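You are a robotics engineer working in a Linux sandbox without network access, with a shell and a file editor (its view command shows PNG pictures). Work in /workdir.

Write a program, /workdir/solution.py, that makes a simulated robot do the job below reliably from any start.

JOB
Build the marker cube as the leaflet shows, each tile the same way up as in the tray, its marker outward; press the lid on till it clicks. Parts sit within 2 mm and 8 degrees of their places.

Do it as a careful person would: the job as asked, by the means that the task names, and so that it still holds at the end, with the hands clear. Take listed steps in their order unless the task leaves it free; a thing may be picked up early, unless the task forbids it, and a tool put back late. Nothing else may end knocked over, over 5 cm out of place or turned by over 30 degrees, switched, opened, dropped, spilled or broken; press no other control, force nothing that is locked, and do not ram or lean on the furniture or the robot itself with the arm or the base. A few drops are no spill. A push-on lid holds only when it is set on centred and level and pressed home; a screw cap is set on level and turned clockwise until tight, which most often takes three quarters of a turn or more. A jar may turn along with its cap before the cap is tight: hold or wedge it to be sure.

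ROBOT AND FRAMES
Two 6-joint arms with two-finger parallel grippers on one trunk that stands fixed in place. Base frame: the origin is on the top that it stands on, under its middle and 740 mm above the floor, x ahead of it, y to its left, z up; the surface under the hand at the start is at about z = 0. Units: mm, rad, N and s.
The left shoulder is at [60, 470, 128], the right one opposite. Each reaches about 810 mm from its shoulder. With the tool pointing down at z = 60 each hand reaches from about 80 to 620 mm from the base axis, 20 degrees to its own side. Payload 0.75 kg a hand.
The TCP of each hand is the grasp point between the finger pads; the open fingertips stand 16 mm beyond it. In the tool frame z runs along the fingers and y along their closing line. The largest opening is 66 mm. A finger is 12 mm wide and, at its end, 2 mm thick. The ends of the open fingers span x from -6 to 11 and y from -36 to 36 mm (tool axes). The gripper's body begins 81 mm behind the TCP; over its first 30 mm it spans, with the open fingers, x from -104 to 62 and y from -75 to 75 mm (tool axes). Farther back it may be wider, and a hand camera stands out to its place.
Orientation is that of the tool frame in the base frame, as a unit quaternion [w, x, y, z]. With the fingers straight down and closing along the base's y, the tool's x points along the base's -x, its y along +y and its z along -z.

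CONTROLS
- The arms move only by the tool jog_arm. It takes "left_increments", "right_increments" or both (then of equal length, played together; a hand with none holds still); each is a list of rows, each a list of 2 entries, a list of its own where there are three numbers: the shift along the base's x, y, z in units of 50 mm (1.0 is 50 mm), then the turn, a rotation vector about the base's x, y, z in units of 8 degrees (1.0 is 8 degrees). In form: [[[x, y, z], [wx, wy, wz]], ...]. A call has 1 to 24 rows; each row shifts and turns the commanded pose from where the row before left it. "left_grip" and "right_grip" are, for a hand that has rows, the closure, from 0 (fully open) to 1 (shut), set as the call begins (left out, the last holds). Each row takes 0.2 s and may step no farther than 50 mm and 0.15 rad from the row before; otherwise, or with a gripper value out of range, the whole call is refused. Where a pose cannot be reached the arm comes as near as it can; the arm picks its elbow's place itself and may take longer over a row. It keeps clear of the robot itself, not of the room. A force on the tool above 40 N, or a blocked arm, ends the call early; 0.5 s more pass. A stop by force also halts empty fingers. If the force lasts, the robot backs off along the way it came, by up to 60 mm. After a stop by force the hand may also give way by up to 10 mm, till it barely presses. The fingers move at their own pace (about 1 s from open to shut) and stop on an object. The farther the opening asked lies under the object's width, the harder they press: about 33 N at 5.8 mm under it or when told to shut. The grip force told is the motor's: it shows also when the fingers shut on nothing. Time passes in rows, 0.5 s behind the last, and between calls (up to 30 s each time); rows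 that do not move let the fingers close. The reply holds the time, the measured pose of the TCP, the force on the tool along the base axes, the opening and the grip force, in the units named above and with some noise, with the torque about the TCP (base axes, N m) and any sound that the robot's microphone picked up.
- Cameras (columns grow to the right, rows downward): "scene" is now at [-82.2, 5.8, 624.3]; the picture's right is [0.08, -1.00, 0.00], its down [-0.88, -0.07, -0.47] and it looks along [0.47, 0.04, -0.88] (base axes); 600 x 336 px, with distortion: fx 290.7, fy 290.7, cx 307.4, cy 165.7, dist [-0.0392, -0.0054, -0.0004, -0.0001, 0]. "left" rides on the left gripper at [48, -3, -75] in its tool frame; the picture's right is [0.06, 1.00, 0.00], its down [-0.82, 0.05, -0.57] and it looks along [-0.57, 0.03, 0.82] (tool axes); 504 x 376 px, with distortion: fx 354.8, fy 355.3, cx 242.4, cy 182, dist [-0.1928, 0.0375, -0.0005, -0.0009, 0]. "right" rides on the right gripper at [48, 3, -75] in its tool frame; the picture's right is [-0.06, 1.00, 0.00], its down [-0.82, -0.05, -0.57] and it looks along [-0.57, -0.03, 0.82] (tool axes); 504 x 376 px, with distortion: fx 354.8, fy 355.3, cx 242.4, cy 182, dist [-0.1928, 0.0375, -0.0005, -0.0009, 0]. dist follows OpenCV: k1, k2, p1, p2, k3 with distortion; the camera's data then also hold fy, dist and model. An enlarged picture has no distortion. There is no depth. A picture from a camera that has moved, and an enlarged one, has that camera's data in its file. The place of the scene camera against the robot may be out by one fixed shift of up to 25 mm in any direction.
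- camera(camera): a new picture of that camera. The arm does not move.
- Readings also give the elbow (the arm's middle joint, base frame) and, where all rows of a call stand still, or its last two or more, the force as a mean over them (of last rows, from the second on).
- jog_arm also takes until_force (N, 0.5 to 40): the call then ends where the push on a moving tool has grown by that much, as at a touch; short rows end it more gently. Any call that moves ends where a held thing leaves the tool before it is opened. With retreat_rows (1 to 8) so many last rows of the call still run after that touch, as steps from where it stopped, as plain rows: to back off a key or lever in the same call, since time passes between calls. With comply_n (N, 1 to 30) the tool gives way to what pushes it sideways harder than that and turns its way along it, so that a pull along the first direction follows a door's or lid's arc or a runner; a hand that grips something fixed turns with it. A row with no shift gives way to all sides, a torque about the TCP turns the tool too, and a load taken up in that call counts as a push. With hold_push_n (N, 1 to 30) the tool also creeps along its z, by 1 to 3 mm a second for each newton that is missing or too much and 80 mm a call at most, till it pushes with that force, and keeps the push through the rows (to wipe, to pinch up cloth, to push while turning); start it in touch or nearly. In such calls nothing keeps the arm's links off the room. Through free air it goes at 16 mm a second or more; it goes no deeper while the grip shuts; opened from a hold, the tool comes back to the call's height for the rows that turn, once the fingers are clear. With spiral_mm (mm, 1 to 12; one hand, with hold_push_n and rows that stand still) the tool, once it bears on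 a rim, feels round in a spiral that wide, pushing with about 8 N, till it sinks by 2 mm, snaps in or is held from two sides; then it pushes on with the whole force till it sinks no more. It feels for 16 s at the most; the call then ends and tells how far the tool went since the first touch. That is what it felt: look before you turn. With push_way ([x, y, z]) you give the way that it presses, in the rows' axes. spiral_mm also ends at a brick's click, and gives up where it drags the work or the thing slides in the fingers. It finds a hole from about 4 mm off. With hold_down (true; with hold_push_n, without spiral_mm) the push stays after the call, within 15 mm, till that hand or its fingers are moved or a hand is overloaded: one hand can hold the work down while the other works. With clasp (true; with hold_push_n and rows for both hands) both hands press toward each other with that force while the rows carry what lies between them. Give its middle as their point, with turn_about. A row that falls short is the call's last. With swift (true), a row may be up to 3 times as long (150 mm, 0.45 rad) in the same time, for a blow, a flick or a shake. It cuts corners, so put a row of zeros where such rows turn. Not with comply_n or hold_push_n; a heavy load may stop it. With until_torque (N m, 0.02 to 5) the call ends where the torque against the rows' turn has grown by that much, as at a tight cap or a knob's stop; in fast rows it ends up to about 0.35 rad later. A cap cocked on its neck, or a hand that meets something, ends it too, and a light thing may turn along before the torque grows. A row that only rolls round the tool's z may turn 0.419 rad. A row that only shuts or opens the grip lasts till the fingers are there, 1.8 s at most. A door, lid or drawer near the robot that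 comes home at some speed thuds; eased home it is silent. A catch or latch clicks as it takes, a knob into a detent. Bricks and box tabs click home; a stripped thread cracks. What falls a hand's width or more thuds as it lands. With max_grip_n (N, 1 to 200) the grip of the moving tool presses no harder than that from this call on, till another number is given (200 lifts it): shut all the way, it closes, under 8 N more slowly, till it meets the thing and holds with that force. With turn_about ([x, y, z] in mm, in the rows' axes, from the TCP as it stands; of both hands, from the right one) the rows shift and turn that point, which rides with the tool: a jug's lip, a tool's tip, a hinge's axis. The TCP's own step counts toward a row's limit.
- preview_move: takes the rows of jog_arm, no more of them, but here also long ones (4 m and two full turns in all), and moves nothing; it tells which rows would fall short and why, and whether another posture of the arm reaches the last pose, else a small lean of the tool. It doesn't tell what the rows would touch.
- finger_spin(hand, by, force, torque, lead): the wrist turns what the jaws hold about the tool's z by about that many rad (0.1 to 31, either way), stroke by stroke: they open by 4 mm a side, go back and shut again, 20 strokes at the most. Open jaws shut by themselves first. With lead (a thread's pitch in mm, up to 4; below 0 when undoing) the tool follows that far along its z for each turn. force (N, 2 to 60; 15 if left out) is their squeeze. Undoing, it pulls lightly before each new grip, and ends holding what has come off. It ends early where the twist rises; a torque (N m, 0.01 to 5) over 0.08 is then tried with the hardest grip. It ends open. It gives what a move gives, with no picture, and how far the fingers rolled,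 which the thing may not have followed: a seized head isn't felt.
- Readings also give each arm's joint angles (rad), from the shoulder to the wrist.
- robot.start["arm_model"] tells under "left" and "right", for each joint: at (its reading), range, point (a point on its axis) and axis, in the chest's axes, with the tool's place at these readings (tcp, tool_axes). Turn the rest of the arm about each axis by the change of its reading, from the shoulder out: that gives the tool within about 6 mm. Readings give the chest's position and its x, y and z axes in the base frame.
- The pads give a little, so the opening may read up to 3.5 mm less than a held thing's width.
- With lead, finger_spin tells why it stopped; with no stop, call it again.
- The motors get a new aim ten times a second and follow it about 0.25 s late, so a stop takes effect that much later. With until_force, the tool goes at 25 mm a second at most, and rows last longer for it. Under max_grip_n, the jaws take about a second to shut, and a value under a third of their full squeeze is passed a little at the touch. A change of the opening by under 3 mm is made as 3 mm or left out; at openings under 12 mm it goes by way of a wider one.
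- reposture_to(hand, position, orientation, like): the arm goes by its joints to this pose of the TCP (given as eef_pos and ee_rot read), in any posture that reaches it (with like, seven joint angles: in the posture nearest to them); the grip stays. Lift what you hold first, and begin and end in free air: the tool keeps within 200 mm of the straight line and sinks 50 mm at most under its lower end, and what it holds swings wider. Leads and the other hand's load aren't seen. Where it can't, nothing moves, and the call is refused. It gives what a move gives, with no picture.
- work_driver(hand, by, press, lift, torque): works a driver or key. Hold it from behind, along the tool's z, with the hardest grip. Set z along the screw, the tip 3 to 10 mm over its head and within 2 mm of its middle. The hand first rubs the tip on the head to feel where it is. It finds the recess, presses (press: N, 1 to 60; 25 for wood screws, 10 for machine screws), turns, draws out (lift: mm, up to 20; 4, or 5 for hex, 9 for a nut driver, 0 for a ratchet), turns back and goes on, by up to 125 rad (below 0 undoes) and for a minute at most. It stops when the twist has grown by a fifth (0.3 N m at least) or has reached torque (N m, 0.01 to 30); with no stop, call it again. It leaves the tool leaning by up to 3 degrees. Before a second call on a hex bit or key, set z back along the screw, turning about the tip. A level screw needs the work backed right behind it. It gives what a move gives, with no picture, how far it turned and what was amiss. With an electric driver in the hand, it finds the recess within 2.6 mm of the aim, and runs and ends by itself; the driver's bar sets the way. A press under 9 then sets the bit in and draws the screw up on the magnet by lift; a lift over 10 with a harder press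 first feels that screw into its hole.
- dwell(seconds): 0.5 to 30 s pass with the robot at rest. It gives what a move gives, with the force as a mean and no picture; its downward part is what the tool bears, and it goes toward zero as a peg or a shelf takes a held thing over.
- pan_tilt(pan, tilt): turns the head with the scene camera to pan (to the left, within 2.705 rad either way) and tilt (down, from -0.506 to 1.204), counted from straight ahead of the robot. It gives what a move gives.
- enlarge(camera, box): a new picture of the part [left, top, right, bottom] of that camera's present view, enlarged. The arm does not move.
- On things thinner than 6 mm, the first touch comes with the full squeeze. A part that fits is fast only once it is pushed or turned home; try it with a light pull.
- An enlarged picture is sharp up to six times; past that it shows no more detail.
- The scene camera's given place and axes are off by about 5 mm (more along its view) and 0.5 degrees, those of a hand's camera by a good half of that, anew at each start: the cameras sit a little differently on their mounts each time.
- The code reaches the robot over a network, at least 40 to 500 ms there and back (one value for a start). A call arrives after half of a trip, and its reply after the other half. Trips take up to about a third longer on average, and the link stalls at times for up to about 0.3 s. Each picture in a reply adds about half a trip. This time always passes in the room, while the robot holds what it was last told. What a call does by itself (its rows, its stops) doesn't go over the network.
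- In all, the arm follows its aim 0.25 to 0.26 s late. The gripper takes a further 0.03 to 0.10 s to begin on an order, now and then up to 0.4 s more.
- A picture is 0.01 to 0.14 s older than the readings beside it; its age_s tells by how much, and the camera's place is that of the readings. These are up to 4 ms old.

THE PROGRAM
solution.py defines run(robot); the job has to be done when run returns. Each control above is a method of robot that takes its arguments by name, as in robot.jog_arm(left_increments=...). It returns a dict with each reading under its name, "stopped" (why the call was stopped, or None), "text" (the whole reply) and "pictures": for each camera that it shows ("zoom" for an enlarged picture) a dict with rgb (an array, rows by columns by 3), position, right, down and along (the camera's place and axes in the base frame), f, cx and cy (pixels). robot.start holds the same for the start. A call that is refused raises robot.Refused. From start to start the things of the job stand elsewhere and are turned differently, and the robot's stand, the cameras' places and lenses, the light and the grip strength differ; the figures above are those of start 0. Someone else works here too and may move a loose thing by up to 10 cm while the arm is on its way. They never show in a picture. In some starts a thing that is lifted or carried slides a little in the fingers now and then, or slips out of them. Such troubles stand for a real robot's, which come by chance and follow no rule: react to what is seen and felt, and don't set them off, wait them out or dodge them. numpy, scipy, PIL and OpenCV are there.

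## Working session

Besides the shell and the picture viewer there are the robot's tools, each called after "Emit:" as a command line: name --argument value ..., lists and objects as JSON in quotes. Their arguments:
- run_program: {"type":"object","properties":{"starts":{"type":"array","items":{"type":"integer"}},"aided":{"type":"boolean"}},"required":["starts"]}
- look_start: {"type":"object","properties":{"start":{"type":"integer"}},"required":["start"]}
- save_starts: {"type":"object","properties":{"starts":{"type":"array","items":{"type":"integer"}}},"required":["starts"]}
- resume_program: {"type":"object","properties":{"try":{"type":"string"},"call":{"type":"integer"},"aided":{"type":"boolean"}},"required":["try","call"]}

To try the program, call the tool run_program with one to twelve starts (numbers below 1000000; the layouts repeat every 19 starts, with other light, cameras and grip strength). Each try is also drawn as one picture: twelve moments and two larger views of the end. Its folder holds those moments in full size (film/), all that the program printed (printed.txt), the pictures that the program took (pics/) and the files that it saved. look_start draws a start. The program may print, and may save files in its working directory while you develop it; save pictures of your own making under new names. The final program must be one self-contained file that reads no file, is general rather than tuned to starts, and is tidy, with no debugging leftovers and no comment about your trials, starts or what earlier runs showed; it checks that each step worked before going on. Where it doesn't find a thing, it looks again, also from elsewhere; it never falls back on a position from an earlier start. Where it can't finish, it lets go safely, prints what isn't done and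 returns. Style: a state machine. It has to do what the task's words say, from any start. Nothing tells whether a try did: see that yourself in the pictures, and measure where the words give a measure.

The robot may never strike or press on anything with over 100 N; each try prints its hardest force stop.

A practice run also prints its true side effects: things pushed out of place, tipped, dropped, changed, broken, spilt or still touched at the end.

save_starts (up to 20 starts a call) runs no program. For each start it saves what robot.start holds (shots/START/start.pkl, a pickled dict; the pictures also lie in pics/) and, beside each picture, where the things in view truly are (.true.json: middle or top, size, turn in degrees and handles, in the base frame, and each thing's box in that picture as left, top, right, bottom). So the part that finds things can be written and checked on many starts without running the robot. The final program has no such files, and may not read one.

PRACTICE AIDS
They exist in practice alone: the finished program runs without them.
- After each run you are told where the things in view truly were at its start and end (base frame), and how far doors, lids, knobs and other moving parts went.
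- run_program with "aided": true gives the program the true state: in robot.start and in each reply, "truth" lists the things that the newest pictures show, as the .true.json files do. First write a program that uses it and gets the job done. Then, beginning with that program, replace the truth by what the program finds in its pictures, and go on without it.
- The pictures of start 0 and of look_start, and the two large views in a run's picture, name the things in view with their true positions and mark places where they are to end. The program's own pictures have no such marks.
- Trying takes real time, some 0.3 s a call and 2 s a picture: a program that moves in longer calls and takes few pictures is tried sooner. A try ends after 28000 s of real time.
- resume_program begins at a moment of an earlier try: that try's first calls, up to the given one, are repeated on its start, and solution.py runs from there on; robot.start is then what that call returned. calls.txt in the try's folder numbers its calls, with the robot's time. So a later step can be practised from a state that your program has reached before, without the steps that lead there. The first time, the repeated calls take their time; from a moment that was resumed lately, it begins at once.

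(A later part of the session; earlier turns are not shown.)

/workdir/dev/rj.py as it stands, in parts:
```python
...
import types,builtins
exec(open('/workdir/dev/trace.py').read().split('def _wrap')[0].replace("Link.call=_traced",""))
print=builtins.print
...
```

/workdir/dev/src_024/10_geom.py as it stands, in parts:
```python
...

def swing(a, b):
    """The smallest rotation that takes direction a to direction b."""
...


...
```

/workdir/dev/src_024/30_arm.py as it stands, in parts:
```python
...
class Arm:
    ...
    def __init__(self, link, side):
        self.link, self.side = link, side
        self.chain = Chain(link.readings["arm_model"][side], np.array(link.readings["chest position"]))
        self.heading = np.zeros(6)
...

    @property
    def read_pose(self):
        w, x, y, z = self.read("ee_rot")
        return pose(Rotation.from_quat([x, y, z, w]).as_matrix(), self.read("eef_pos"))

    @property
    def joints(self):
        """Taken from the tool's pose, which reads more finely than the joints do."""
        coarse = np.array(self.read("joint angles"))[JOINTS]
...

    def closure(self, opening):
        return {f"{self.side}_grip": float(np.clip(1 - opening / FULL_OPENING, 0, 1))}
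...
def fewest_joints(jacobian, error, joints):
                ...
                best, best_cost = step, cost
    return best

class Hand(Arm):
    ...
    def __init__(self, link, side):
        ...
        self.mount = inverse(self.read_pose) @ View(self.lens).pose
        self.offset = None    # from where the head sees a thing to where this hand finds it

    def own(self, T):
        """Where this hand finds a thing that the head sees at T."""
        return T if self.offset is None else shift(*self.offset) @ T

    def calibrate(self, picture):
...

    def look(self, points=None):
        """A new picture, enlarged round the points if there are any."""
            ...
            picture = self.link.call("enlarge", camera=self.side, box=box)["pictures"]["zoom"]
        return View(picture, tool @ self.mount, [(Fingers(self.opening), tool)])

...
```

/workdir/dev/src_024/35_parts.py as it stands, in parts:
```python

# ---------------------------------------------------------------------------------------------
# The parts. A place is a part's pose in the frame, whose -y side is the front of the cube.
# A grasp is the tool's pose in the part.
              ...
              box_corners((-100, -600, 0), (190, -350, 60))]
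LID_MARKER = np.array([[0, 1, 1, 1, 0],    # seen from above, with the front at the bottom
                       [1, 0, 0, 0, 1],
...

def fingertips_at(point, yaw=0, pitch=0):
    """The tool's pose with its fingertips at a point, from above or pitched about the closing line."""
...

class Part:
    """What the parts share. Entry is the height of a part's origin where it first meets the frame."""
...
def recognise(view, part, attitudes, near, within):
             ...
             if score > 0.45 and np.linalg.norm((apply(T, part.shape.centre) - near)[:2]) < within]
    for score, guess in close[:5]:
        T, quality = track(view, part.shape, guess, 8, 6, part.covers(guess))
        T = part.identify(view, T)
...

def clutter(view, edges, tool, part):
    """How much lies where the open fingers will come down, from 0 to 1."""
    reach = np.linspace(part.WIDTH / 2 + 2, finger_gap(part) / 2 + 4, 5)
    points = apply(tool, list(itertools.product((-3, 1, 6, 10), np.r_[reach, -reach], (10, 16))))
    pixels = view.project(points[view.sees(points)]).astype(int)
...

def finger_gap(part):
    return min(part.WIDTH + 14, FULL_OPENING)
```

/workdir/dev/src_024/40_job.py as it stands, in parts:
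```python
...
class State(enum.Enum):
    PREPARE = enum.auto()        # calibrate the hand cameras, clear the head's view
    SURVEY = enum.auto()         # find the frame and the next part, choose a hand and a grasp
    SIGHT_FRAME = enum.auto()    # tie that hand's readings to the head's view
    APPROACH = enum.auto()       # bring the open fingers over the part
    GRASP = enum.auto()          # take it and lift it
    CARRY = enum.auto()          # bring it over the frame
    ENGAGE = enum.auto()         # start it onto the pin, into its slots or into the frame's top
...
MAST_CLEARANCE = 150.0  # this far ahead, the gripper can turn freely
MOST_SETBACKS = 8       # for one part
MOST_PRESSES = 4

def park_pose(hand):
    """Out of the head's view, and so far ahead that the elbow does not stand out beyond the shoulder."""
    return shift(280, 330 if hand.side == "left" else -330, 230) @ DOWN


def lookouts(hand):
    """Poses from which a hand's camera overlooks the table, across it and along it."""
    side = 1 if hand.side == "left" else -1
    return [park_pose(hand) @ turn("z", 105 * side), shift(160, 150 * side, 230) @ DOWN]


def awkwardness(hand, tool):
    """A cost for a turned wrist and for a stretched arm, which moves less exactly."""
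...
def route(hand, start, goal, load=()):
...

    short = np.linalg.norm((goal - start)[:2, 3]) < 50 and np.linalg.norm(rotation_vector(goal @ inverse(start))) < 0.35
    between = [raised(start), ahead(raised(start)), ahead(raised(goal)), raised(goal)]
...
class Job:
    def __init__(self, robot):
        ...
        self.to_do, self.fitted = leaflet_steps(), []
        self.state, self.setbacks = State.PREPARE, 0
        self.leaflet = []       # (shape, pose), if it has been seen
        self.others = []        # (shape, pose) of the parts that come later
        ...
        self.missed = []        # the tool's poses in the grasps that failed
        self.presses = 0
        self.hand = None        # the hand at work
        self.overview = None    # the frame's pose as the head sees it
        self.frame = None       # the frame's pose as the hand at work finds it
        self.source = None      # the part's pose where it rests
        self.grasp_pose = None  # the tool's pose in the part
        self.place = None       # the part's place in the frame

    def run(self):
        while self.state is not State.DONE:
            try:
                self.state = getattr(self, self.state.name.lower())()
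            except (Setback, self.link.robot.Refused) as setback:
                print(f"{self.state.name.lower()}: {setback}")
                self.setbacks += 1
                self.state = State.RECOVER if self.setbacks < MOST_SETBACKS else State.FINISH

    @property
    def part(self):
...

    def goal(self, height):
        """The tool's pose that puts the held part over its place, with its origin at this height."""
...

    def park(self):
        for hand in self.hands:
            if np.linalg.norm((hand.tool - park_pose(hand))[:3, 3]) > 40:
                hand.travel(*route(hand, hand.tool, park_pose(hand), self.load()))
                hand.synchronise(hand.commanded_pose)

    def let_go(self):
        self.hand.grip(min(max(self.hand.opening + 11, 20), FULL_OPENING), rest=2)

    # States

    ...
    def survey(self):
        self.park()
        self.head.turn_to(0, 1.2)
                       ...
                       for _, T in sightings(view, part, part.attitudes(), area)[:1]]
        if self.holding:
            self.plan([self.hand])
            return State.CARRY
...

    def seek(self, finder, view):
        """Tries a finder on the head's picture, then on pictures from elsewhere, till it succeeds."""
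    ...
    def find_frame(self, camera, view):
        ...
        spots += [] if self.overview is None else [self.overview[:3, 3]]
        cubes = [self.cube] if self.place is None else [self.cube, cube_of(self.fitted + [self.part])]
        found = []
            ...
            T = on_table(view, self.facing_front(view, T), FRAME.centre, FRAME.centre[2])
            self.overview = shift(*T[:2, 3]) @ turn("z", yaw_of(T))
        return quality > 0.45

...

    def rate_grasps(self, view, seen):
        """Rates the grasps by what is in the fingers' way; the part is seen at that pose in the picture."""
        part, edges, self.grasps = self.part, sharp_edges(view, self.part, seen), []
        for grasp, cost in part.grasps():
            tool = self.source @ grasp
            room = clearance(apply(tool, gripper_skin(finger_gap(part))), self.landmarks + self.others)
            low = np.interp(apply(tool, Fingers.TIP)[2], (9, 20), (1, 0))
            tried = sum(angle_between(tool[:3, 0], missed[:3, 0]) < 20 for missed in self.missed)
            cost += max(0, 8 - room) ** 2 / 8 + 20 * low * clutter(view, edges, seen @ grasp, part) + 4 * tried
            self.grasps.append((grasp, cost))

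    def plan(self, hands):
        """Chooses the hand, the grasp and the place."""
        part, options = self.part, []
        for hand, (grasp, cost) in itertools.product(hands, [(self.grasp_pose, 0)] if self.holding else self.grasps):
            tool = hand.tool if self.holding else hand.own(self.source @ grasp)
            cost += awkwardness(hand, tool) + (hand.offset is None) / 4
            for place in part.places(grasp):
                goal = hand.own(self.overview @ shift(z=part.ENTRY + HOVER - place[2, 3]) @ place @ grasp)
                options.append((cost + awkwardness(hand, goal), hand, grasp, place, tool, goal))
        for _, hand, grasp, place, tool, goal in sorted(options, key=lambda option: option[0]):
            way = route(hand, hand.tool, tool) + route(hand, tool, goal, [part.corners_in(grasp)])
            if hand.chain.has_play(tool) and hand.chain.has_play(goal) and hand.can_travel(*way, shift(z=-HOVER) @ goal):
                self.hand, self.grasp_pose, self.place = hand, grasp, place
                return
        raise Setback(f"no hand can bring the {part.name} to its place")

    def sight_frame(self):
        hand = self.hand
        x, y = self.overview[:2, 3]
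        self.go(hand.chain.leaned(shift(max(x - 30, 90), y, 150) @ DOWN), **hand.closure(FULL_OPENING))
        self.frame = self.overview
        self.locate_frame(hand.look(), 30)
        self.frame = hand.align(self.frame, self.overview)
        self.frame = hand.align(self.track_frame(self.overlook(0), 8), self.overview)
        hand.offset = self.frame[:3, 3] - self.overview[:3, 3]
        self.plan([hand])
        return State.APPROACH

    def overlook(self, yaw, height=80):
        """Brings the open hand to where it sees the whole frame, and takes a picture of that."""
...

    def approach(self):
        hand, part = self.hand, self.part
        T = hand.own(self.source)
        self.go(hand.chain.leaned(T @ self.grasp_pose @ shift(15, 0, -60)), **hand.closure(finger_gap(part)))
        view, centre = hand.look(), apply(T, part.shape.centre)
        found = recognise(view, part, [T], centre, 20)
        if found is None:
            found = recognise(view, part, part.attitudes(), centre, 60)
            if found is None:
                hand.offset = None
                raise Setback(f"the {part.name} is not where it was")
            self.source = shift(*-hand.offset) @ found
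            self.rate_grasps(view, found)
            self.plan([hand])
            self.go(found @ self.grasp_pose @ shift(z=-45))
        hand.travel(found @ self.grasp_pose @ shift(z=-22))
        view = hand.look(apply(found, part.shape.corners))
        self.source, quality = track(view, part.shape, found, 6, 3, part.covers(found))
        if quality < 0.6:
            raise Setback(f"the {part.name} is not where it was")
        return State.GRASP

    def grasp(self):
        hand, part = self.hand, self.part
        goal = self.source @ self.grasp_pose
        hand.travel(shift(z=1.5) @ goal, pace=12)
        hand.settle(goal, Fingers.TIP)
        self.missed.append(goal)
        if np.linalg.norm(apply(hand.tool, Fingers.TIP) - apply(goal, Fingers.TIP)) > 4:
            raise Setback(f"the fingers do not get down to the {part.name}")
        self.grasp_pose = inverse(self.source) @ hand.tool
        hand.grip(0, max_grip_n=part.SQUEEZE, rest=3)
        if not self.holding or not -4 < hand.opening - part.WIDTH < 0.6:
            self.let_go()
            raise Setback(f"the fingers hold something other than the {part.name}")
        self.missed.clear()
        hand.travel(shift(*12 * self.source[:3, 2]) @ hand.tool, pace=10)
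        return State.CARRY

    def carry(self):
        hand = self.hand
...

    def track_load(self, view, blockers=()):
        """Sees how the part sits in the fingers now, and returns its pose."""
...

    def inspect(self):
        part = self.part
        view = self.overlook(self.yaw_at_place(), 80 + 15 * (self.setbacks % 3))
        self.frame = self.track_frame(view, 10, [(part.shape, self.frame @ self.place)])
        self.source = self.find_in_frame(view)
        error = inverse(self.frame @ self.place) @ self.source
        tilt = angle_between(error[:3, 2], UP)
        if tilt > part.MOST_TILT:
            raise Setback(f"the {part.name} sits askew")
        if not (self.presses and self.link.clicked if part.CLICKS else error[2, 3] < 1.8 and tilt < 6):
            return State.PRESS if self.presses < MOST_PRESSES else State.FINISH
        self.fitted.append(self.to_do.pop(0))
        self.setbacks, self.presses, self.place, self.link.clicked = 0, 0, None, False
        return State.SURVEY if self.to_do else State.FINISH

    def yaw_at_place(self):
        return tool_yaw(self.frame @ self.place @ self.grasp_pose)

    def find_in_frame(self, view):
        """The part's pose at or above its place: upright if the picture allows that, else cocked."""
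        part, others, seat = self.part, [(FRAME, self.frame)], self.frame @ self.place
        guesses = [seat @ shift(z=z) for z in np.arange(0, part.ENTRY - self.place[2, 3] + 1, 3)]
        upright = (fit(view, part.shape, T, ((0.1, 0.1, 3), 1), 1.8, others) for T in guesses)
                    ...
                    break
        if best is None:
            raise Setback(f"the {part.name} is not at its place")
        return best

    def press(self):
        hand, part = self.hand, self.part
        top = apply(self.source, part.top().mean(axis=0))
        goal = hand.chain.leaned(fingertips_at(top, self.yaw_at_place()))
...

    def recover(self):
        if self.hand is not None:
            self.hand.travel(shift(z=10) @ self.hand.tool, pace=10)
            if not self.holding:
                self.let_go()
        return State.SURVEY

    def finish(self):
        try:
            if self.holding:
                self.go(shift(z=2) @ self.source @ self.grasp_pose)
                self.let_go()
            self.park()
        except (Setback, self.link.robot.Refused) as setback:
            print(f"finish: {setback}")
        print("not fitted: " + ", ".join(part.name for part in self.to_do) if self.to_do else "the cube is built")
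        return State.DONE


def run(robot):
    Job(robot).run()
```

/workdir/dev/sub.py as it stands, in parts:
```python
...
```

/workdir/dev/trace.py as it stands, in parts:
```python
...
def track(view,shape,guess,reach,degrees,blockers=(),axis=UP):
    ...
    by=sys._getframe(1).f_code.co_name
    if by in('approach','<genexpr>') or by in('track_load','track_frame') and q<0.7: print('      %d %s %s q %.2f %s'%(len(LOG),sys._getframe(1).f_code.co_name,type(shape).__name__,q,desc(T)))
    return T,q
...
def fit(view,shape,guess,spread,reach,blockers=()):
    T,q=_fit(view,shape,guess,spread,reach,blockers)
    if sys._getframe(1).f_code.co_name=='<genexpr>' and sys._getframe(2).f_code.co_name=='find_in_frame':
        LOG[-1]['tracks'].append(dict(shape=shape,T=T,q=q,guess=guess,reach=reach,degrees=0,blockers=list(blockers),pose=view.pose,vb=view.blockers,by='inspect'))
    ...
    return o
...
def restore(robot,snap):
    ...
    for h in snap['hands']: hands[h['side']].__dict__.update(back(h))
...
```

```bash
cd /workdir/dev && cat > ed1.py <<'EOF'
from sub import sub
s=open('/workdir/src/35_parts.py').read()
a=s.index('LID_MARKER = '); b=s.index('def fingertips_at')
s=s[:a]+'\n\n'+s[b:]
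a=s.index('class Part:'); b=s.index('# ---------------------------------------------------------------------------------------------\n# Finding things')
s=s[:a]+'''def from_above(grasp):
    """Whether a part that is held so can be brought to its place."""
    return angle_between(grasp[:3, 2], -UP) < 30


class Part:
    """What the parts share. Entry is the height of a part's origin where it first meets the frame."""
    CLICKS = False
    FOOTINGS = [np.eye(4)]

    def __init__(self, name, colour, shape, place):
        self.name, self.colour, self.shape, self.place = name, colour, shape, place
        self.upset = False    # whether it may rest otherwise than it was laid out

    def attitudes(self):
        return self.upright() + (self.tumbled([2]) if self.upset else [])

    def tumbled(self, levels):
        """Poses in which the part lies or leans, with its lowest corner at one of the levels."""
        turns = [turn("z", yaw) @ turn("x", tilt) @ footing
                 for yaw in range(0, 360, 15) for tilt in range(0, 91, 15) for footing in self.FOOTINGS]
        return [shift(z=level - apply(T, self.shape.corners)[:, 2].min()) @ T for T in turns for level in levels]

    def turned(self, axis, degrees=180):
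        return about(self.shape.centre, turn(axis, degrees))

    def identify(self, view, T):
        """Of the poses with this outline, the one that the part's faces show, or None."""
        rated = [(self.likeness(view, T @ symmetry), T @ symmetry) for symmetry in self.symmetries()]
        likeness, T = max(rated, key=lambda item: item[0])
        return T if likeness > 0 else None

    def pinches(self, T):
        """Grasps that lift the part where it has tumbled to, with their cost."""
        for point, line in self.pinch_lines():
            along = unit(line * (line @ T[2, :3]) - T[2, :3])
            tip = point + along * min(3, ((self.shape.corners - point) @ along).max() - 0.5)
            for closing in (line, -line) if abs(line @ T[2, :3]) < 0.7 else ():
                yield pose(np.c_[np.cross(closing, along), closing, along], tip) @ shift(*-Fingers.TIP), 0

    def places(self, grasp):
        return [self.place]

    def corners_in(self, grasp):
        """The part's corners in the tool frame."""
        return apply(inverse(grasp), self.shape.corners)

    def width(self, grasp):
        return np.ptp(self.corners_in(grasp)[:, 1])

    def finger_gap(self, grasp):
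        return min(round(self.width(grasp)) + 14, FULL_OPENING)

    def outline(self, T):
        """The corners that span what can be seen of the part where it rests."""
        return self.shape.corners

    def covers(self, T):
        return []

    def top(self):
        """Points on the part's top that have its colour."""
        return self.shape.corners[self.shape.corners[:, 2] > 0] * [0.86, 0.86, 1]

    def shows_colour(self, view, points):
        """The share of the points that have the part's colour. Glare shifts the hue."""
        points = points[view.sees(points)]
        if len(points) == 0:
            return 0.0
        colours = view.colours(points)
        return self.colour.matches(colours, np.where(colours.max(axis=1) > 240, 0.5, 1)).mean()


class RingPart(Part):
    SQUEEZE, ENTRY, PLAY = 18, Frame.PIN_TOP, 0.7
    LEAD_IN, MOST_TILT = 3.8, 25
    PRESS_OPENING, PUSHES = 14, (6,)

    def __init__(self, name, colour, colour_key, height, level, chips=False):
        super().__init__(name, colour, Ring(height, colour_key), shift(z=level))
        self.chips = chips

    def upright(self):
        return [shift(z=2)]

    def symmetries(self):
        return [np.eye(4), self.turned("x")]

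    def likeness(self, view, T):
        """Chips belong on the top. A plain ring is taken the way up that it is nearer to."""
        facing = unit(apply(inverse(T), view.eye) - self.shape.centre)[2]
        if not self.chips or abs(facing) < 0.25:
            return 1 + (T[2, 2] > -0.2)
        circle = self.top() * [0.75, 0.75, facing > 0]
        return (self.shows_colour(view, apply(T, circle)) < 0.8) == (facing > 0)

    def grasps(self):
        return [(fingertips_at((0, 0, 2.5), yaw), 0) for yaw in range(0, 360, 15)]

    def pinch_lines(self):
        return [(self.shape.centre, turn("z", yaw)[:3, 0]) for yaw in range(0, 180, 15)]

    def places(self, grasp):
        """The fingers have to pass between the posts."""
        return [self.place @ turn("z", yaw - tool_yaw(grasp)) for yaw in (0, 90, 180, 270)]

    def release_height(self, grasp):
        return max(26, self.place[2, 3] + 2)


class MarkedPart(Part):
    """A plate with a marker, whose 25 cells are the bits of a number, row by row, 1 for white."""
    SQUEEZE, PLAY, LEAD_IN = 25, 0.5, 2.5

    def __init__(self, name, colour, shape, place, marker):
        super().__init__(name, colour, shape, place)
        self.marker = (marker >> np.arange(25)[::-1] & 1).reshape(5, 5)

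    def likeness(self, view, T):
        """2 where the marker is read, 1 where the side in view is marked or plain as it should be."""
        cells = read_marker(view, self.shape, T)
        if cells is not None and np.count_nonzero(cells != self.marker) <= 2:
            return 2
        marked = apply(inverse(T @ self.shape.face), view.eye)[2] > 0
        middle = apply(T if marked else T @ self.turned(self.FLIP), 0.8 * self.shape.cells() + 0.2 * self.shape.face[:3, 3])
        return (self.shows_colour(view, middle) < 0.6) == marked


class TilePart(MarkedPart):
    ENTRY, MOST_TILT = Frame.HEIGHT, 12
    PRESS_OPENING, PUSHES = 14, (6,)
    FOOTINGS, FLIP = [np.eye(4), turn("y", 90)], "z"

    def __init__(self, name, colour, colour_key, side, marker):
        shape = Plate((-19.5, -2, 0), (19.5, 2, 44), 1.2, colour_key, shift(0, -2.28, 22.5) @ turn("x", 90), 2.96, 2.6)
        super().__init__(name, colour, shape, turn("z", 90 * side) @ shift(0, -Frame.SLOT, Frame.BASE), marker)

    def upright(self):
        return [shift(z=4) @ turn("z", yaw) for yaw in range(0, 360, 10)]

    def symmetries(self):
        return [np.eye(4), *map(self.turned, "zyx")]

    def outline(self, T):
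        return box_corners((-19.5, -2, 7 * len(self.covers(T))), (19.5, 2, 44))

    def covers(self, T):
        return [(HOLDER, T)] if T[2, 2] > 0.98 else []

    def grasps(self):
        """By the side edges, best with the camera before the marker. A pitched tool reaches farther."""
        return [(fingertips_at((0, 0, 27), yaw, pitch), cost + abs(pitch) / 8)
                for yaw, cost in ((90, 0), (-90, 3)) for pitch in (0, -10, 10, -20)]

    def pinch_lines(self):
        return [(self.shape.centre, UP), (10 * UP, np.eye(3)[0])]

    def top(self):
        return np.linspace((-14, 0, 44), (14, 0, 44), 9)

    def release_height(self, grasp):
        lowest = apply(grasp, gripper_skin(round(self.width(grasp))))[:, 2].min()
        return max(self.place[2, 3], Frame.HEIGHT + 2 - lowest)


class LidPart(MarkedPart):
    ENTRY, MOST_TILT = Frame.HEIGHT + 7.5, 6
    PRESS_OPENING, PUSHES, CLICKS = 0, (13, 17, 22, 29), True
    FLIP = "x"

    def __init__(self, name, colour, colour_key, marker):
        shape = Plate((-28, -28, 0), (28, 28, 6), 1.2, colour_key, shift(z=6.2), 4.34, 3.9)
        super().__init__(name, colour, shape, shift(z=Frame.HEIGHT), marker)

    def upright(self):
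        return [shift(z=10) @ turn("z", yaw) for yaw in range(0, 90, 6)]

    def symmetries(self):
        return [flip @ turn("z", yaw) for flip in (np.eye(4), self.turned("x")) for yaw in (0, 90, 180, 270)]

    def likeness(self, view, T):
        """Only the marker tells which side is the front."""
        return super().likeness(view, T) - self.shape.faces(apply(inverse(T), view.eye))

    def grasps(self):
        """Off the middle, so that the camera looks past the lid onto the frame."""
        return [(turn("z", yaw) @ fingertips_at((-13, 0, z)), cost)
                for yaw in (0, 90, 180, 270) for z, cost in ((-2, 0), (1.5, 1))]

    def pinch_lines(self):
        return [(self.shape.centre, line) for line in np.eye(3)[:2]]

    def release_height(self, grasp):
        return self.place[2, 3]


def cube_of(parts):
    return Cube(FRAME, [(part.shape, part.place) for part in parts])


def leaflet_steps():
    """The parts in the leaflet's order, each with its colour and its step in RGB against the surroundings."""
    return [RingPart("brass ballast", Colour(39, 12, 0.5), (1, 0.5, -1.5), height=14, level=6),
            RingPart("rubber damper", Colour(10, 10, 0.5), (1, -1, 0), height=9, level=20),
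            RingPart("motion sensor", Colour(274, 32, 0.2), (0.3, -1, 0.7), height=10, level=29, chips=True),
            TilePart("red tile", Colour(4, 12, 0.5), (1, -1, 0), side=0, marker=0x0BC1AAC),
            TilePart("green tile", Colour(125, 27, 0.3), (-0.5, 1, -0.7), side=1, marker=0x193D153),
            TilePart("yellow tile", Colour(44, 11, 0.5), (0.5, 0.5, -1), side=2, marker=0x05B2F89),
            TilePart("orange tile", Colour(22, 9, 0.5), (1, -0.3, -0.7), side=3, marker=0x126E876),
            LidPart("lid", Colour(221, 15, 0.4), (-1, -0.3, 1.3), marker=0x0E89768)]


'''+s[b:]
open('/workdir/src/35_parts.py','w').write(s)
sub('35_parts.py','''    for score, guess in close[:5]:
''','''    for score, guess in close[:25 if len(attitudes) > 100 else 5]:
''')
sub('35_parts.py','''def clutter(view, edges, tool, part):
    """How much lies where the open fingers will come down, from 0 to 1."""
    reach = np.linspace(part.WIDTH / 2 + 2, finger_gap(part) / 2 + 4, 5)
    points = apply(tool, ''','''def clutter(view, edges, part, T, grasp):
    """How much lies where the open fingers will come down beside a part at T, from 0 to 1."""
    reach = np.linspace(part.width(grasp) / 2 + 2, part.finger_gap(grasp) / 2 + 4, 5)
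    points = apply(T @ grasp, ''')
sub('35_parts.py','''


def finger_gap(part):
    return min(part.WIDTH + 14, FULL_OPENING)
''','\n')
EOF
python ed1.py; tail -5 ../src/35_parts.py; sed -n 1,25p ../src/35_parts.py
```

```text
    """How much lies where the open fingers will come down beside a part at T, from 0 to 1."""
    reach = np.linspace(part.width(grasp) / 2 + 2, part.finger_gap(grasp) / 2 + 4, 5)
    points = apply(T @ grasp, list(itertools.product((-3, 1, 6, 10), np.r_[reach, -reach], (10, 16))))
    pixels = view.project(points[view.sees(points)]).astype(int)
    return edges[pixels[:, 1], pixels[:, 0]].max() if len(pixels) > 40 else 0.3


# ---------------------------------------------------------------------------------------------
# The parts. A place is a part's pose in the frame, whose -y side is the front of the cube.
# A grasp is the tool's pose in the part.
# ---------------------------------------------------------------------------------------------

FRAME = Frame()
MAT = Colour(175, 28, 0.17)
HOLDER = Block(box_corners((-23, -5, 0), (23, 5, 7)))
ROBOT_FEET = [box_corners((-150, -50, 0), (45, 50, 1)), box_corners((-100, 350, 0), (190, 600, 60)),
              box_corners((-100, -600, 0), (190, -350, 60))]


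def fingertips_at(point, yaw=0, pitch=0):
    """The tool's pose with its fingertips at a point, from above or pitched about the closing line."""
    return shift(*point) @ turn("z", yaw) @ turn("y", pitch) @ DOWN @ shift(*-Fingers.TIP)


def tool_yaw(tool):
    """The yaw of a tool, told from its closing line, whatever its pitch."""
    return yaw_of(tool @ turn("z", 90)) - 90


def from_above(grasp):
```

```bash
cd /workdir/dev && cat > ed2.py <<'EOF'
from sub import sub
sub('35_parts.py','''    for score, guess in close[:25 if len(attitudes) > 100 else 5]:
        T, quality = track(view, part.shape, guess, 8, 6, part.covers(guess))
        T = part.identify(view, T)
        if T is not None and quality * score ** 0.25 > best_quality:
            best, best_quality = T, quality * score ** 0.25
''','''    for score, guess in close[:25 if part.upset else 5]:
        T = part.identify(view, track(view, part.shape, guess, 8, 6, part.covers(guess))[0])
        if T is not None:
            T, quality = fit(view, part.shape, T, (4, 4), 1.0, part.covers(T))
            if quality * score ** 0.25 > best_quality:
                best, best_quality = T, quality * score ** 0.25
''')
sub('30_arm.py','''    @property
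    def trim(self):''','''    @property
    def holding(self):
        return self.read("gripper_force") > 4 and self.opening > 2

    @property
    def trim(self):''')
sub('30_arm.py','''    def closure(self, opening):''','''    def let_go(self):
        self.grip(min(max(self.opening + 11, 20), FULL_OPENING), rest=2)

    def closure(self, opening):''')
sub('30_arm.py','''        self.offset = None    # from where the head sees a thing to where this hand finds it
''','''        self.offset = np.zeros(3)    # from where the head sees a thing to where this hand finds it
        self.sighted = False         # whether that offset has been measured where the frame stands now
''')
sub('30_arm.py','''        return T if self.offset is None else shift(*self.offset) @ T
''','''        return shift(*self.offset) @ T

    def shared(self, T):
        """Where the head sees a thing that this hand finds at T."""
        return shift(*-self.offset) @ T
''')
s=open('/workdir/src/40_job.py').read()
def between(a,b,new):
    global s
    i=s.index(a); j=s.index(b,i); s=s[:i]+new+s[j:]
def rep(a,b):
    global s
    assert a in s,a
    s=s.replace(a,b,1)
rep('''    SURVEY = enum.auto()         # find the frame and the next part, choose a hand and a grasp
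    SIGHT_FRAME = enum.auto()    # tie that hand's readings to the head's view
''','''    SURVEY = enum.auto()         # find the frame and the next part
    PLAN = enum.auto()           # choose a hand and a grasp
    SIGHT_FRAME = enum.auto()    # tie that hand's readings to the head's view
''')
rep('''    CARRY = enum.auto() ''','''    HAND_OVER = enum.auto()      # pass a part that had tumbled to the other hand, the right way up
    CARRY = enum.auto() ''')
rep('''MOST_SETBACKS = 8 ''','''MEETING = (240, 0, 190)  # where one hand passes a part to the other
MOST_SETBACKS = 8 ''')
between('def park_pose','def awkwardness','''def park_pose(hand):
    """Out of the head's view, and so far ahead that the elbow does not stand out beyond the shoulder."""
    return shift(280, 330 * hand.sign, 230) @ DOWN


def lookouts(hand):
    """Poses from which a hand's camera overlooks the table, across it and along it."""
    return [park_pose(hand) @ turn("z", 105 * hand.sign), shift(160, 150 * hand.sign, 230) @ DOWN]


''')
sub('30_arm.py','''        self.link, self.side = link, side
''','''        self.link, self.side, self.sign = link, side, 1 if side == "left" else -1
''')
rep('''        self.presses = 0
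''','''        self.presses = 0
        self.lifted = False     # whether the part has been taken up
''')
rep('''        self.grasp_pose = None  # the tool's pose in the part
''','''        self.grasp_pose = None  # the tool's pose in the part
        self.next_grasp = None  # the other tool's pose in the part, where it has to be handed over
''')
between('    def run(self):','    @property\n    def part','''    def run(self):
        while self.state is not State.DONE:
            try:
                self.state = getattr(self, self.state.name.lower())()
            except (Setback, self.link.robot.Refused) as setback:
                print(f"{self.state.name.lower()}: {setback}")
                self.setbacks += 1
                self.failed, self.state = self.state, State.RECOVER if self.setbacks < MOST_SETBACKS else State.FINISH

''')
rep('''        self.state, self.setbacks = State.PREPARE, 0
''','''        self.state, self.failed, self.setbacks = State.PREPARE, None, 0
''')
between('    @property\n    def holding','    def goal','''    @property
    def holding(self):
        return self.hand is not None and self.hand.holding

    def other(self, hand):
        return self.hands[hand is self.hands[0]]

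''')
between('    def park(self):','    # States','''    def park(self, *hands):
        for hand in hands:
            if np.linalg.norm((hand.tool - park_pose(hand))[:3, 3]) > 40:
                hand.travel(*route(hand, hand.tool, park_pose(hand), self.load() if hand.holding else []))
                hand.synchronise(hand.commanded_pose)

''')
s=s.replace('self.park()','self.park(*self.hands)')
between('        if self.holding:\n            self.plan([self.hand])','    def seek','''        if self.holding or not self.link.clicked and self.seek(self.find_part, view):
            return State.PLAN
        self.part.upset = True
        if not self.lifted:
            raise Setback(f"the {self.part.name} is not to be seen")
        self.frame = self.hand.own(self.overview)
        return State.INSPECT

''')
rep('[self.cube] if self.place is None else [self.cube, cube_of(self.fitted + [self.part])]','[self.cube] + [cube_of(self.fitted + [self.part])] * self.lifted')
rep('''            self.overview = shift(*T[:2, 3]) @ turn("z", yaw_of(T))
''','''            for hand in self.hands:
                hand.sighted = hand.sighted and np.linalg.norm((T - self.overview)[:2, 3]) < 12
            self.overview = shift(*T[:2, 3]) @ turn("z", yaw_of(T))
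''')
between('    def rate_grasps','    def overlook','''    def rate_grasps(self, view, seen):
        """Rates the grasps by what is in the fingers' way; the part is seen at that pose in the picture."""
        part, edges, self.grasps = self.part, sharp_edges(view, self.part, seen), []
        obstacles = [(self.cube, self.overview), *self.leaflet, *self.others]
        for grasp, cost in part.grasps() + part.pinches(self.source):
            tool = self.source @ grasp
            lean = angle_between(tool[:3, 2], -UP)
            if lean < 45:
                room = clearance(apply(tool, gripper_skin(part.finger_gap(grasp))), obstacles)
                low = np.interp(apply(tool, Fingers.TIP)[2], (9, 20), (1, 0))
                tried = sum(angle_between(tool[:3, 0], missed[:3, 0]) < 20 for missed in self.missed)
                cost += max(0, 10 - room) ** 2 / 10 + 20 * low * clutter(view, edges, part, seen, grasp) + 4 * tried
                self.grasps.append((grasp, cost + max(0, lean - 25) / 4 + 40 * max(0, abs(tool[2, 1]) - 0.08)))

    def plan(self):
        part, options = self.part, []
        hands, grasps = ([self.hand], [(self.grasp_pose, 0)]) if self.holding else (self.hands, self.grasps)
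        for hand, (grasp, cost) in itertools.product(hands, grasps):
            tool = hand.tool if self.holding else hand.own(self.source @ grasp)
            cost += awkwardness(hand, tool) + (not hand.sighted) / 4
            ways = self.deliveries(hand, grasp) if from_above(grasp) else self.meetings(hand, grasp)
            options += [(cost + more, hand, grasp, tool, *way) for more, *way in ways]
        for _, hand, grasp, tool, goal, place, next_grasp in sorted(options, key=lambda option: option[0]):
            way = route(hand, hand.tool, tool) + route(hand, tool, goal, [part.corners_in(grasp)])
            if hand.chain.has_play(tool) and hand.chain.has_play(goal) and hand.can_travel(*way, shift(z=-HOVER) @ goal) \\
                    and (next_grasp is None or self.can_take_over(self.other(hand), goal @ inverse(grasp), next_grasp)):
                self.hand, self.grasp_pose, self.place, self.next_grasp = hand, grasp, place, next_grasp
                break
        else:
            raise Setback(f"no hand can bring the {part.name} to its place")
        if self.holding:
            return State.CARRY if next_grasp is None else State.HAND_OVER
        if next_grasp is not None and not self.other(hand).sighted:
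            self.hand = self.other(hand)
        self.park(self.other(self.hand))
        return State.APPROACH if self.hand.sighted else State.SIGHT_FRAME

    def deliveries(self, hand, grasp):
        """The ways to bring the part over the frame, as (cost, tool's pose, place, None)."""
        for place in self.part.places(grasp):
            goal = hand.own(self.overview @ shift(z=self.part.ENTRY + HOVER - place[2, 3]) @ place @ grasp)
            yield awkwardness(hand, goal), goal, place, None

    def meetings(self, giver, held):
        """The ways to offer the part to the other hand, as (cost, tool's pose, place, the other's grasp)."""
        part, taker = self.part, self.other(giver)
        obstacles = [(Fingers(part.width(held)), held), (GRIPPER_BODY, held)]
        for grasp, cost in part.grasps():
            room = clearance(apply(grasp, gripper_skin(part.finger_gap(grasp))), obstacles)
            across = swing(grasp[:3, 2] - held[:3, 2], (0, giver.sign, 0)) @ shift(*-part.shape.centre)
            more, _, place, _ = min(self.deliveries(taker, grasp), key=lambda way: way[0])
            for roll in range(0, 360, 20) if room > 2 else ():
                T = shift(*MEETING) @ turn("y", roll) @ across
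                if max((T @ held)[2, 2], (T @ grasp)[2, 2]) < 0.2:
                    strain = sum(2 * (T @ g)[2, 2] + awkwardness(hand, T @ g) for hand, g in ((giver, held), (taker, grasp)))
                    yield 8 + cost + more + strain + 6 / room, T @ held, place, grasp

    def can_take_over(self, taker, T, grasp):
        tool = T @ grasp
        goal = min(self.deliveries(taker, grasp), key=lambda way: way[0])[1]
        return taker.chain.has_play(tool) and taker.legs([tool @ shift(z=-70), tool, goal], 60) is not None

    def sight_frame(self):
        hand = self.hand
        x, y = self.overview[:2, 3]
        self.go(hand.chain.leaned(shift(max(x - 30, 90), y, 150) @ DOWN), **hand.closure(FULL_OPENING))
        self.frame = self.overview
        self.locate_frame(hand.look(), 30)
        self.frame = hand.align(self.frame, self.overview)
        self.frame = hand.align(self.track_frame(self.overlook(0), 8), self.overview)
        hand.offset, hand.sighted = self.frame[:3, 3] - self.overview[:3, 3], True
        return State.PLAN

''')
between('    def approach(self):','    def track_load','''    def approach(self):
        hand, part = self.hand, self.part
        T, cube = hand.own(self.source), [(self.cube, hand.own(self.overview))]
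        self.go(hand.chain.leaned(T @ self.grasp_pose @ shift(15, 0, -60)), **hand.closure(part.finger_gap(self.grasp_pose)))
        view, centre = hand.look(blockers=cube), apply(T, part.shape.centre)
        found = recognise(view, part, [T], centre, 20)
        if found is None:
            found = recognise(view, part, part.attitudes(), centre, 60)
            if found is None:
                raise Setback(f"the {part.name} is not where it was")
        if np.linalg.norm(apply(found, part.shape.centre) - centre) > 25 or angle_between(found[:3, 2], T[:3, 2]) > 20:
            return self.replan(view, found)
        hand.travel(found @ self.grasp_pose @ shift(z=-22))
        view = hand.look(apply(found, part.shape.corners), cube)
        T, quality = track(view, part.shape, found, 6, 3, part.covers(found))
        if quality < 0.6:
            raise Setback(f"the {part.name} is not where it was")
        self.source = hand.shared(T)
        return State.GRASP

    def replan(self, view, T):
        """The hand's camera has found the part at a pose that the plan did not expect."""
        self.source = self.hand.shared(T)
        self.rate_grasps(view, T)
        self.setbacks += 1
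        return State.PLAN if self.setbacks < MOST_SETBACKS else State.FINISH

    def grasp(self):
        hand, T = self.hand, self.hand.own(self.source)
        self.missed.append(T @ self.grasp_pose)
        self.part.upset = True
        self.grasp_pose = self.take(hand, T, self.grasp_pose)
        self.missed.clear()
        self.lifted = True
        hand.travel(shift(*12 * (T[:3, 2] if T[2, 2] > 0.95 else UP)) @ hand.tool, pace=10)
        return State.CARRY if self.next_grasp is None else State.HAND_OVER

    def take(self, hand, T, grasp):
        """Closes a hand on the part that it finds at T. Returns the grasp that it gets."""
        part, goal = self.part, T @ grasp
        hand.travel(goal @ shift(z=-1.5), pace=12)
        hand.settle(goal, Fingers.TIP)
        tool = hand.tool
        if np.linalg.norm(apply(tool, Fingers.TIP) - apply(goal, Fingers.TIP)) > 4:
            raise Setback(f"the fingers do not get to the {part.name}")
        hand.grip(0, max_grip_n=part.SQUEEZE, rest=3)
        if not hand.holding or not -4 < hand.opening - part.width(grasp) < 0.6:
            hand.let_go()
            raise Setback(f"the fingers hold something other than the {part.name}")
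        return inverse(T) @ tool

    def hand_over(self):
        part, giver, taker, grasp = self.part, self.hand, self.other(self.hand), self.next_grasp
        self.go(self.meeting)
        T = taker.own(giver.shared(giver.tool @ inverse(self.grasp_pose)))
        try:
            for distance, reach in ((70, 25), (45, 10), (22, 5)):
                taker.travel(T @ grasp @ shift(z=-distance), **taker.closure(part.finger_gap(grasp)))
                fingers = [(Fingers(giver.opening), T @ self.grasp_pose)]
                view = taker.look(None if reach > 10 else apply(T, part.shape.corners))
                T, quality = track(view, part.shape, T, reach, 8, fingers, (T @ self.grasp_pose)[:3, 1])
                if quality < 0.5:
                    raise Setback(f"the {part.name} is not in the fingers as it was")
            view.blockers += fingers
            known = part.identify(view, T)
            if known is not None and not np.allclose(known, T):
                self.grasp_pose = inverse(known) @ T @ self.grasp_pose
                return State.PLAN
            self.grasp_pose, self.hand = self.take(taker, T, grasp), taker
        finally:
            idle = self.other(self.hand)
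            idle.let_go()
            idle.travel(idle.tool @ shift(z=-50), pace=15)
            self.park(idle)
        return State.PLAN

    def carry(self):
        hand = self.hand
        self.frame = hand.own(self.overview)
        self.go(self.goal(self.part.ENTRY + HOVER))
        view = hand.look()
        T = self.track_load(view)
        self.locate_frame(view, 30 if self.failed is State.CARRY else 10, [(self.part.shape, T)])
        hand.offset = self.frame[:3, 3] - self.overview[:3, 3]
        return State.ENGAGE

''')
rep('''        self.let_go()
        return State.INSPECT''','''        self.hand.let_go()
        return State.INSPECT''')
between('    def inspect(self):','    def yaw_at_place','''    def inspect(self):
        part = self.part
        view = self.overlook(self.yaw_at_place(), 80 + 15 * (self.setbacks % 3))
        T = self.find_at_place(view)
        if T is None:
            view.blockers.append((self.cube, self.frame))
            T = recognise(view, part, part.tumbled((2, 16, 30, 43, 55)), self.frame[:3, 3], 60)
            if T is None:
                raise Setback(f"the {part.name} is not at its place")
        error = inverse(self.frame @ self.place) @ T
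        tilt = angle_between(error[:3, 2], UP)
        if tilt > part.MOST_TILT or np.linalg.norm(error[:2, 3]) > 3:
            return self.replan(view, T)
        self.source = self.hand.shared(T)
        if not (self.presses and self.link.clicked if part.CLICKS else error[2, 3] < 1.8 and tilt < 6):
            return State.PRESS if self.presses < MOST_PRESSES else State.FINISH
        self.fitted.append(self.to_do.pop(0))
        self.setbacks, self.presses, self.failed, self.lifted, self.link.clicked = 0, 0, None, False, False
        return State.SURVEY if self.to_do else State.FINISH

''')
between('    def find_in_frame','        guesses = [seat @','''    def find_at_place(self, view):
        """The part's pose at or above its place: upright if the picture allows that, else cocked; or None."""
        part = self.part
        frame, quality = track(view, self.cube, self.frame, 10, 2, [(part.shape, self.frame @ self.place)])
        if quality < 0.5:
            return None
        self.frame, others, seat = frame, [(FRAME, frame)], frame @ self.place
''')
rep('''        if best is None:
            raise Setback(f"the {part.name} is not at its place")
        return best''','''        return best''')
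rep('top = apply(self.source, part.top().mean(axis=0))','top = apply(hand.own(self.source), part.top().mean(axis=0))')
between('    def recover(self):','def run(robot)','''    def recover(self):
        hand = self.hand
        if hand is not None:
            hand.travel(shift(z=10) @ hand.tool, pace=10)
            if not hand.holding:
                hand.let_go()
                if self.lifted and self.failed not in (State.INSPECT, State.SURVEY, State.RECOVER):
                    self.frame = hand.own(self.overview)
                    return State.INSPECT
        return State.SURVEY

    def finish(self):
        try:
            if self.holding:
                self.go(shift(z=2) @ self.hand.own(self.source) @ self.grasp_pose)
                self.hand.let_go()
            self.park(*self.hands)
        except (Setback, self.link.robot.Refused) as setback:
            print(f"finish: {setback}")
        print("not fitted: " + ", ".join(part.name for part in self.to_do) if self.to_do else "the cube is built")
        return State.DONE


''')
open('/workdir/src/40_job.py','w').write(s)
EOF
python ed2.py; sed -n 75,150p ../src/40_job.py
```

```text
        self.missed = []        # the tool's poses in the grasps that failed
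        self.presses = 0
        self.lifted = False     # whether the part has been taken up
        self.hand = None        # the hand at work
        self.overview = None    # the frame's pose as the head sees it
        self.frame = None       # the frame's pose as the hand at work finds it
        self.source = None      # the part's pose where it rests
        self.grasp_pose = None  # the tool's pose in the part
        self.next_grasp = None  # the other tool's pose in the part, where it has to be handed over
        self.place = None       # the part's place in the frame

    def run(self):
        while self.state is not State.DONE:
            try:
                self.state = getattr(self, self.state.name.lower())()
            except (Setback, self.link.robot.Refused) as setback:
                print(f"{self.state.name.lower()}: {setback}")
                self.setbacks += 1
                self.failed, self.state = self.state, State.RECOVER if self.setbacks < MOST_SETBACKS else State.FINISH

    @property
    def part(self):
        return self.to_do[0]

    @property
    def cube(self):
        return cube_of(self.fitted)

    @property
    def landmarks(self):
        return [(Block(1.1 * FRAME.corners), self.overview), *self.leaflet]

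    @property
    def holding(self):
        return self.hand is not None and self.hand.holding

    def other(self, hand):
        return self.hands[hand is self.hands[0]]

    def goal(self, height):
        """The tool's pose that puts the held part over its place, with its origin at this height."""
        return self.frame @ shift(z=height - self.place[2, 3]) @ self.place @ self.grasp_pose

    def load(self):
        return [self.part.corners_in(self.grasp_pose)] if self.holding else []

    def go(self, goal, **options):
        self.hand.travel(*route(self.hand, self.hand.tool, goal, self.load()), **options)

    def park(self, *hands):
        for hand in hands:
            if np.linalg.norm((hand.tool - park_pose(hand))[:3, 3]) > 40:
                hand.travel(*route(hand, hand.tool, park_pose(hand), self.load() if hand.holding else []))
                hand.synchronise(hand.commanded_pose)

    # States

    def prepare(self):
        for hand in self.hands:
            calibrated = hand.calibrate(self.link.robot.start["pictures"][hand.side])
            hand.travel(shift(200, hand.tool[1, 3], 230) @ DOWN, park_pose(hand), onward=True)
            hand.synchronise(park_pose(hand))
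            if not calibrated:
                hand.calibrate(self.link.call("camera", camera=hand.side)["pictures"][hand.side])
        return State.SURVEY

    def survey(self):
        self.park(*self.hands)
        self.head.turn_to(0, 1.2)
        view = self.head.look(WORK_AREA)
        self.leaflet = self.leaflet or find_leaflet(view)
        if not self.seek(self.find_frame, view):
            raise Setback("the frame is not to be seen")
        area = self.head.table(view, self.landmarks)
        self.others = [(part.shape, T) for part in self.to_do[1:]
                       for _, T in sightings(view, part, part.attitudes(), area)[:1]]
```

```bash
cd /workdir/dev && cat > ed3.py <<'EOF'
from sub import sub
sub('35_parts.py','''        """Grasps that lift the part where it has tumbled to, with their cost."""
        for point, line in self.pinch_lines():
            along = unit(line * (line @ T[2, :3]) - T[2, :3])
            tip = point + along * min(3, ((self.shape.corners - point) @ along).max() - 0.5)
            for closing in (line, -line) if abs(line @ T[2, :3]) < 0.7 else ():
                yield pose(np.c_[np.cross(closing, along), closing, along], tip) @ shift(*-Fingers.TIP), 0
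''','''        """Grasps that only lift the part where it has tumbled to, each with a cost."""
        grasps, up = [], T[2, :3]
        for point, line in self.pinch_lines():
            if abs(line @ up) < 0.5:
                along = unit(line * (line @ up) - up)
                tip = point + along * min(3, ((self.shape.corners - point) @ along).max() - 0.5)
                grasps += [pose(np.c_[np.cross(y, along), y, along], tip) @ shift(*-Fingers.TIP) for y in (line, -line)]
        return [(grasp, 8) for grasp in grasps if not from_above(grasp)]
''')
sub('35_parts.py','''ROBOT_FEET =''','''GRIPPER_BODY = Block(box_corners((-104, -75, -140), (66, 75, -62)))
ROBOT_FEET =''')
sub('30_arm.py','def look(self, points=None):','def look(self, points=None, blockers=()):')
sub('30_arm.py','[(Fingers(self.opening), tool)])','[(Fingers(self.opening), tool), *blockers])')
s=open('/workdir/src/40_job.py').read()
def between(a,b,new):
    global s
    i=s.index(a); j=s.index(b,i); s=s[:i]+new+s[j:]
def rep(a,b):
    global s
    assert a in s,a
    s=s.replace(a,b,1)
rep('''        self.next_grasp = None  # the other tool's pose in the part, where it has to be handed over
''','''        self.meeting = None     # for a hand-over: the part's pose in it, and the other hand's grasp
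''')
between('    def plan(self):','    def sight_frame','''    def plan(self):
        hand, self.grasp_pose, self.place, self.meeting = self.best_way()
        if self.holding:
            return State.HAND_OVER if self.meeting else State.CARRY
        self.hand = self.other(hand) if self.meeting and not self.other(hand).sighted else hand
        self.park(self.other(self.hand))
        return State.APPROACH if self.hand.sighted else State.SIGHT_FRAME

    def best_way(self):
        """The hand, the grasp, the place and the meeting that are least awkward and can be reached."""
        part, options = self.part, []
        hands, grasps = ([self.hand], [(self.grasp_pose, 0)]) if self.holding else (self.hands, self.grasps)
        for hand, (grasp, cost) in itertools.product(hands, grasps):
            tool = hand.tool if self.holding else hand.own(self.source @ grasp)
            cost += awkwardness(hand, tool) + (not hand.sighted) / 4
            ways = self.deliveries(hand, grasp) if from_above(grasp) else self.meetings(hand, grasp)
            options += [(cost + more, hand, grasp, tool, *way) for more, *way in ways]
        for _, hand, grasp, tool, goal, place, meeting in sorted(options, key=lambda option: option[0]):
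            way = route(hand, hand.tool, tool) + route(hand, tool, goal, [part.corners_in(grasp)])
            if hand.chain.has_play(tool) and hand.chain.has_play(goal) \\
                    and (meeting is None or self.can_take_over(self.other(hand), *meeting)) \\
                    and hand.can_travel(*way, shift(z=-HOVER) @ goal):
                return hand, grasp, place, meeting
        raise Setback(f"no hand can bring the {part.name} to its place")

    def deliveries(self, hand, grasp):
        """The ways to bring the part over the frame, as (cost, tool's pose, place, None); the best come first."""
        ways = []
        for place in self.part.places(grasp):
            goal = hand.own(self.overview @ shift(z=self.part.ENTRY + HOVER - place[2, 3]) @ place @ grasp)
            ways.append((awkwardness(hand, goal), goal, place, None))
        return sorted(ways, key=lambda way: way[0])

    def meetings(self, giver, held):
        """The ways to offer the part to the other hand, as (cost, tool's pose, place, meeting)."""
        part, taker = self.part, self.other(giver)
        obstacles = [(Fingers(part.width(held)), held), (GRIPPER_BODY, held)]
        for grasp, cost in part.grasps():
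            room = clearance(apply(grasp, gripper_skin(part.finger_gap(grasp))), obstacles)
            across = swing(grasp[:3, 2] - held[:3, 2], (0, giver.sign, 0)) @ shift(*-part.shape.centre)
            more, _, place, _ = self.deliveries(taker, grasp)[0]
            for roll in range(0, 360, 20) if room > 2 else ():
                T = shift(*MEETING) @ turn("y", roll) @ across
                if max((T @ held)[2, 2], (T @ grasp)[2, 2]) < 0.2:
                    strain = awkwardness(giver, T @ held) + awkwardness(taker, T @ grasp) + 2 * (T @ (held + grasp))[2, 2]
                    yield cost + more + strain + 6 / room, T @ held, place, (T, grasp)

    def can_take_over(self, taker, T, grasp):
        way = [T @ grasp @ shift(z=-70), T @ grasp, self.deliveries(taker, grasp)[0][1]]
        return taker.chain.has_play(T @ grasp) and taker.legs(way, 60) is not None

''')
rep('''self.overview[:3, 3], True
        return State.PLAN''','''self.overview[:3, 3], True
        return State.SURVEY if self.meeting else State.PLAN''')
rep('or angle_between(found[:3, 2], T[:3, 2]) > 20:','or turn_between(T, found) > 20:')
rep("np.linalg.norm(rotation_vector(goal @ inverse(start))) < 0.35","turn_between(start, goal) < 20")
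sub('10_geom.py','''def swing(a, b):''','''def turn_between(start, end):
    return np.degrees(np.linalg.norm(rotation_vector(end @ inverse(start))))


def swing(a, b):''')
rep('return State.CARRY if self.next_grasp is None else State.HAND_OVER','return State.HAND_OVER if self.meeting else State.CARRY')
between('    def hand_over(self):','    def carry','''    def hand_over(self):
        giver, taker, (T, grasp) = self.hand, self.other(self.hand), self.meeting
        self.go(T @ self.grasp_pose)
        try:
            T = self.close_in(taker, taker.own(giver.shared(giver.tool @ inverse(self.grasp_pose))), grasp)
            self.grasp_pose, self.hand = self.take(taker, T, grasp), taker
        finally:
            idle = self.other(self.hand)
            idle.let_go()
            idle.travel(idle.tool @ shift(z=-50), pace=15)
            self.park(idle)
        return State.PLAN

    def close_in(self, taker, T, grasp):
        """Brings the open fingers before the part that the other hand offers at about T, and returns its pose."""
        part = self.part
        for distance, reach in ((70, 25), (45, 10), (22, 5)):
            taker.travel(T @ grasp @ shift(z=-distance), **taker.closure(part.finger_gap(grasp)))
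            giving = T @ self.grasp_pose
            view = taker.look(None if reach > 10 else apply(T, part.shape.corners), [(Fingers(self.hand.opening), giving)])
            T, quality = track(view, part.shape, T, reach, 8, axis=giving[:3, 1])
            if quality < 0.5:
                raise Setback(f"the {part.name} is not in the fingers as it was")
        known = part.identify(view, T)
        if known is not None and not np.allclose(known, T):
            self.grasp_pose = inverse(known) @ T @ self.grasp_pose
            raise Setback(f"the {part.name} is held the other way round")
        return T

''')
rep('''        return tool_yaw(self.frame @ self.place @ self.grasp_pose)''','''        return 0 if self.meeting else tool_yaw(self.frame @ self.place @ self.grasp_pose)''')
rep('''                self.go(shift(z=2) @ self.hand.own(self.source) @ self.grasp_pose)
                self.hand.let_go()
''','''                self.put_down()
''')
rep('''        return State.DONE
''','''        return State.DONE

    def put_down(self):
        """Sets the held part down where it was taken from."""
        T, corners = self.hand.own(self.source), self.part.shape.corners
        tool = T @ self.grasp_pose
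        if angle_between(tool[:3, 2], -UP) > 45:
            tool = shift(*T[:3, 3]) @ DOWN
        rise = apply(T, corners)[:, 2].min() + 2 - apply(tool @ inverse(self.grasp_pose), corners)[:, 2].min()
        self.go(shift(z=rise) @ tool)
        self.hand.let_go()
''')
open('/workdir/src/40_job.py','w').write(s)
# dev trace
t=open('/workdir/dev/trace.py').read()
t=t.replace("in('find_in_frame',)","").replace("=='find_in_frame'","=='find_at_place'")
t=t.replace("    LOG.extend(dict(name='skipped'","""    for h in hands.values():
        h.sign=1 if h.side=='left' else -1
        if not hasattr(h,'sighted'): h.sighted=h.offset is not None; h.offset=np.zeros(3) if h.offset is None else h.offset
    if 'lifted' not in snap['job']:
        job.lifted=job.state.name in('CARRY','ENGAGE','RELEASE','INSPECT','PRESS','RECOVER')
        if job.state.name in('GRASP','CARRY','ENGAGE','RELEASE','INSPECT','PRESS','RECOVER'): job.source=job.hand.shared(job.source)
    if job.to_do: job.part.upset=snap.get('upset',job.lifted)
    LOG.extend(dict(name='skipped'""")
t=t.replace("return dict(job=_plain(job.__dict__),","return dict(upset=bool(job.to_do and job.part.upset),job=_plain(job.__dict__),")
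t=t.replace("missed=[],presses=0)","missed=[],presses=0,failed=None,meeting=None)")
t=t.replace("""print('   plan',self.hand.side,""","""print('   plan',self.hand.side,'MEET' if self.meeting else '',""")
t=t.replace("+['measure','plan']","+['measure']")
t=t.replace("if by in('approach','<genexpr>')","if by in('approach','<genexpr>','close_in','find_at_place')")
open('/workdir/dev/trace.py','w').write(t)
EOF
python ed3.py; cd ..; dev/mk.sh; python dev/rs.py /workdir/runs/024_start59 224 stop
```

```text
resume at 224 ('@state', 'RECOVER') [('@part', 'lid')]
```

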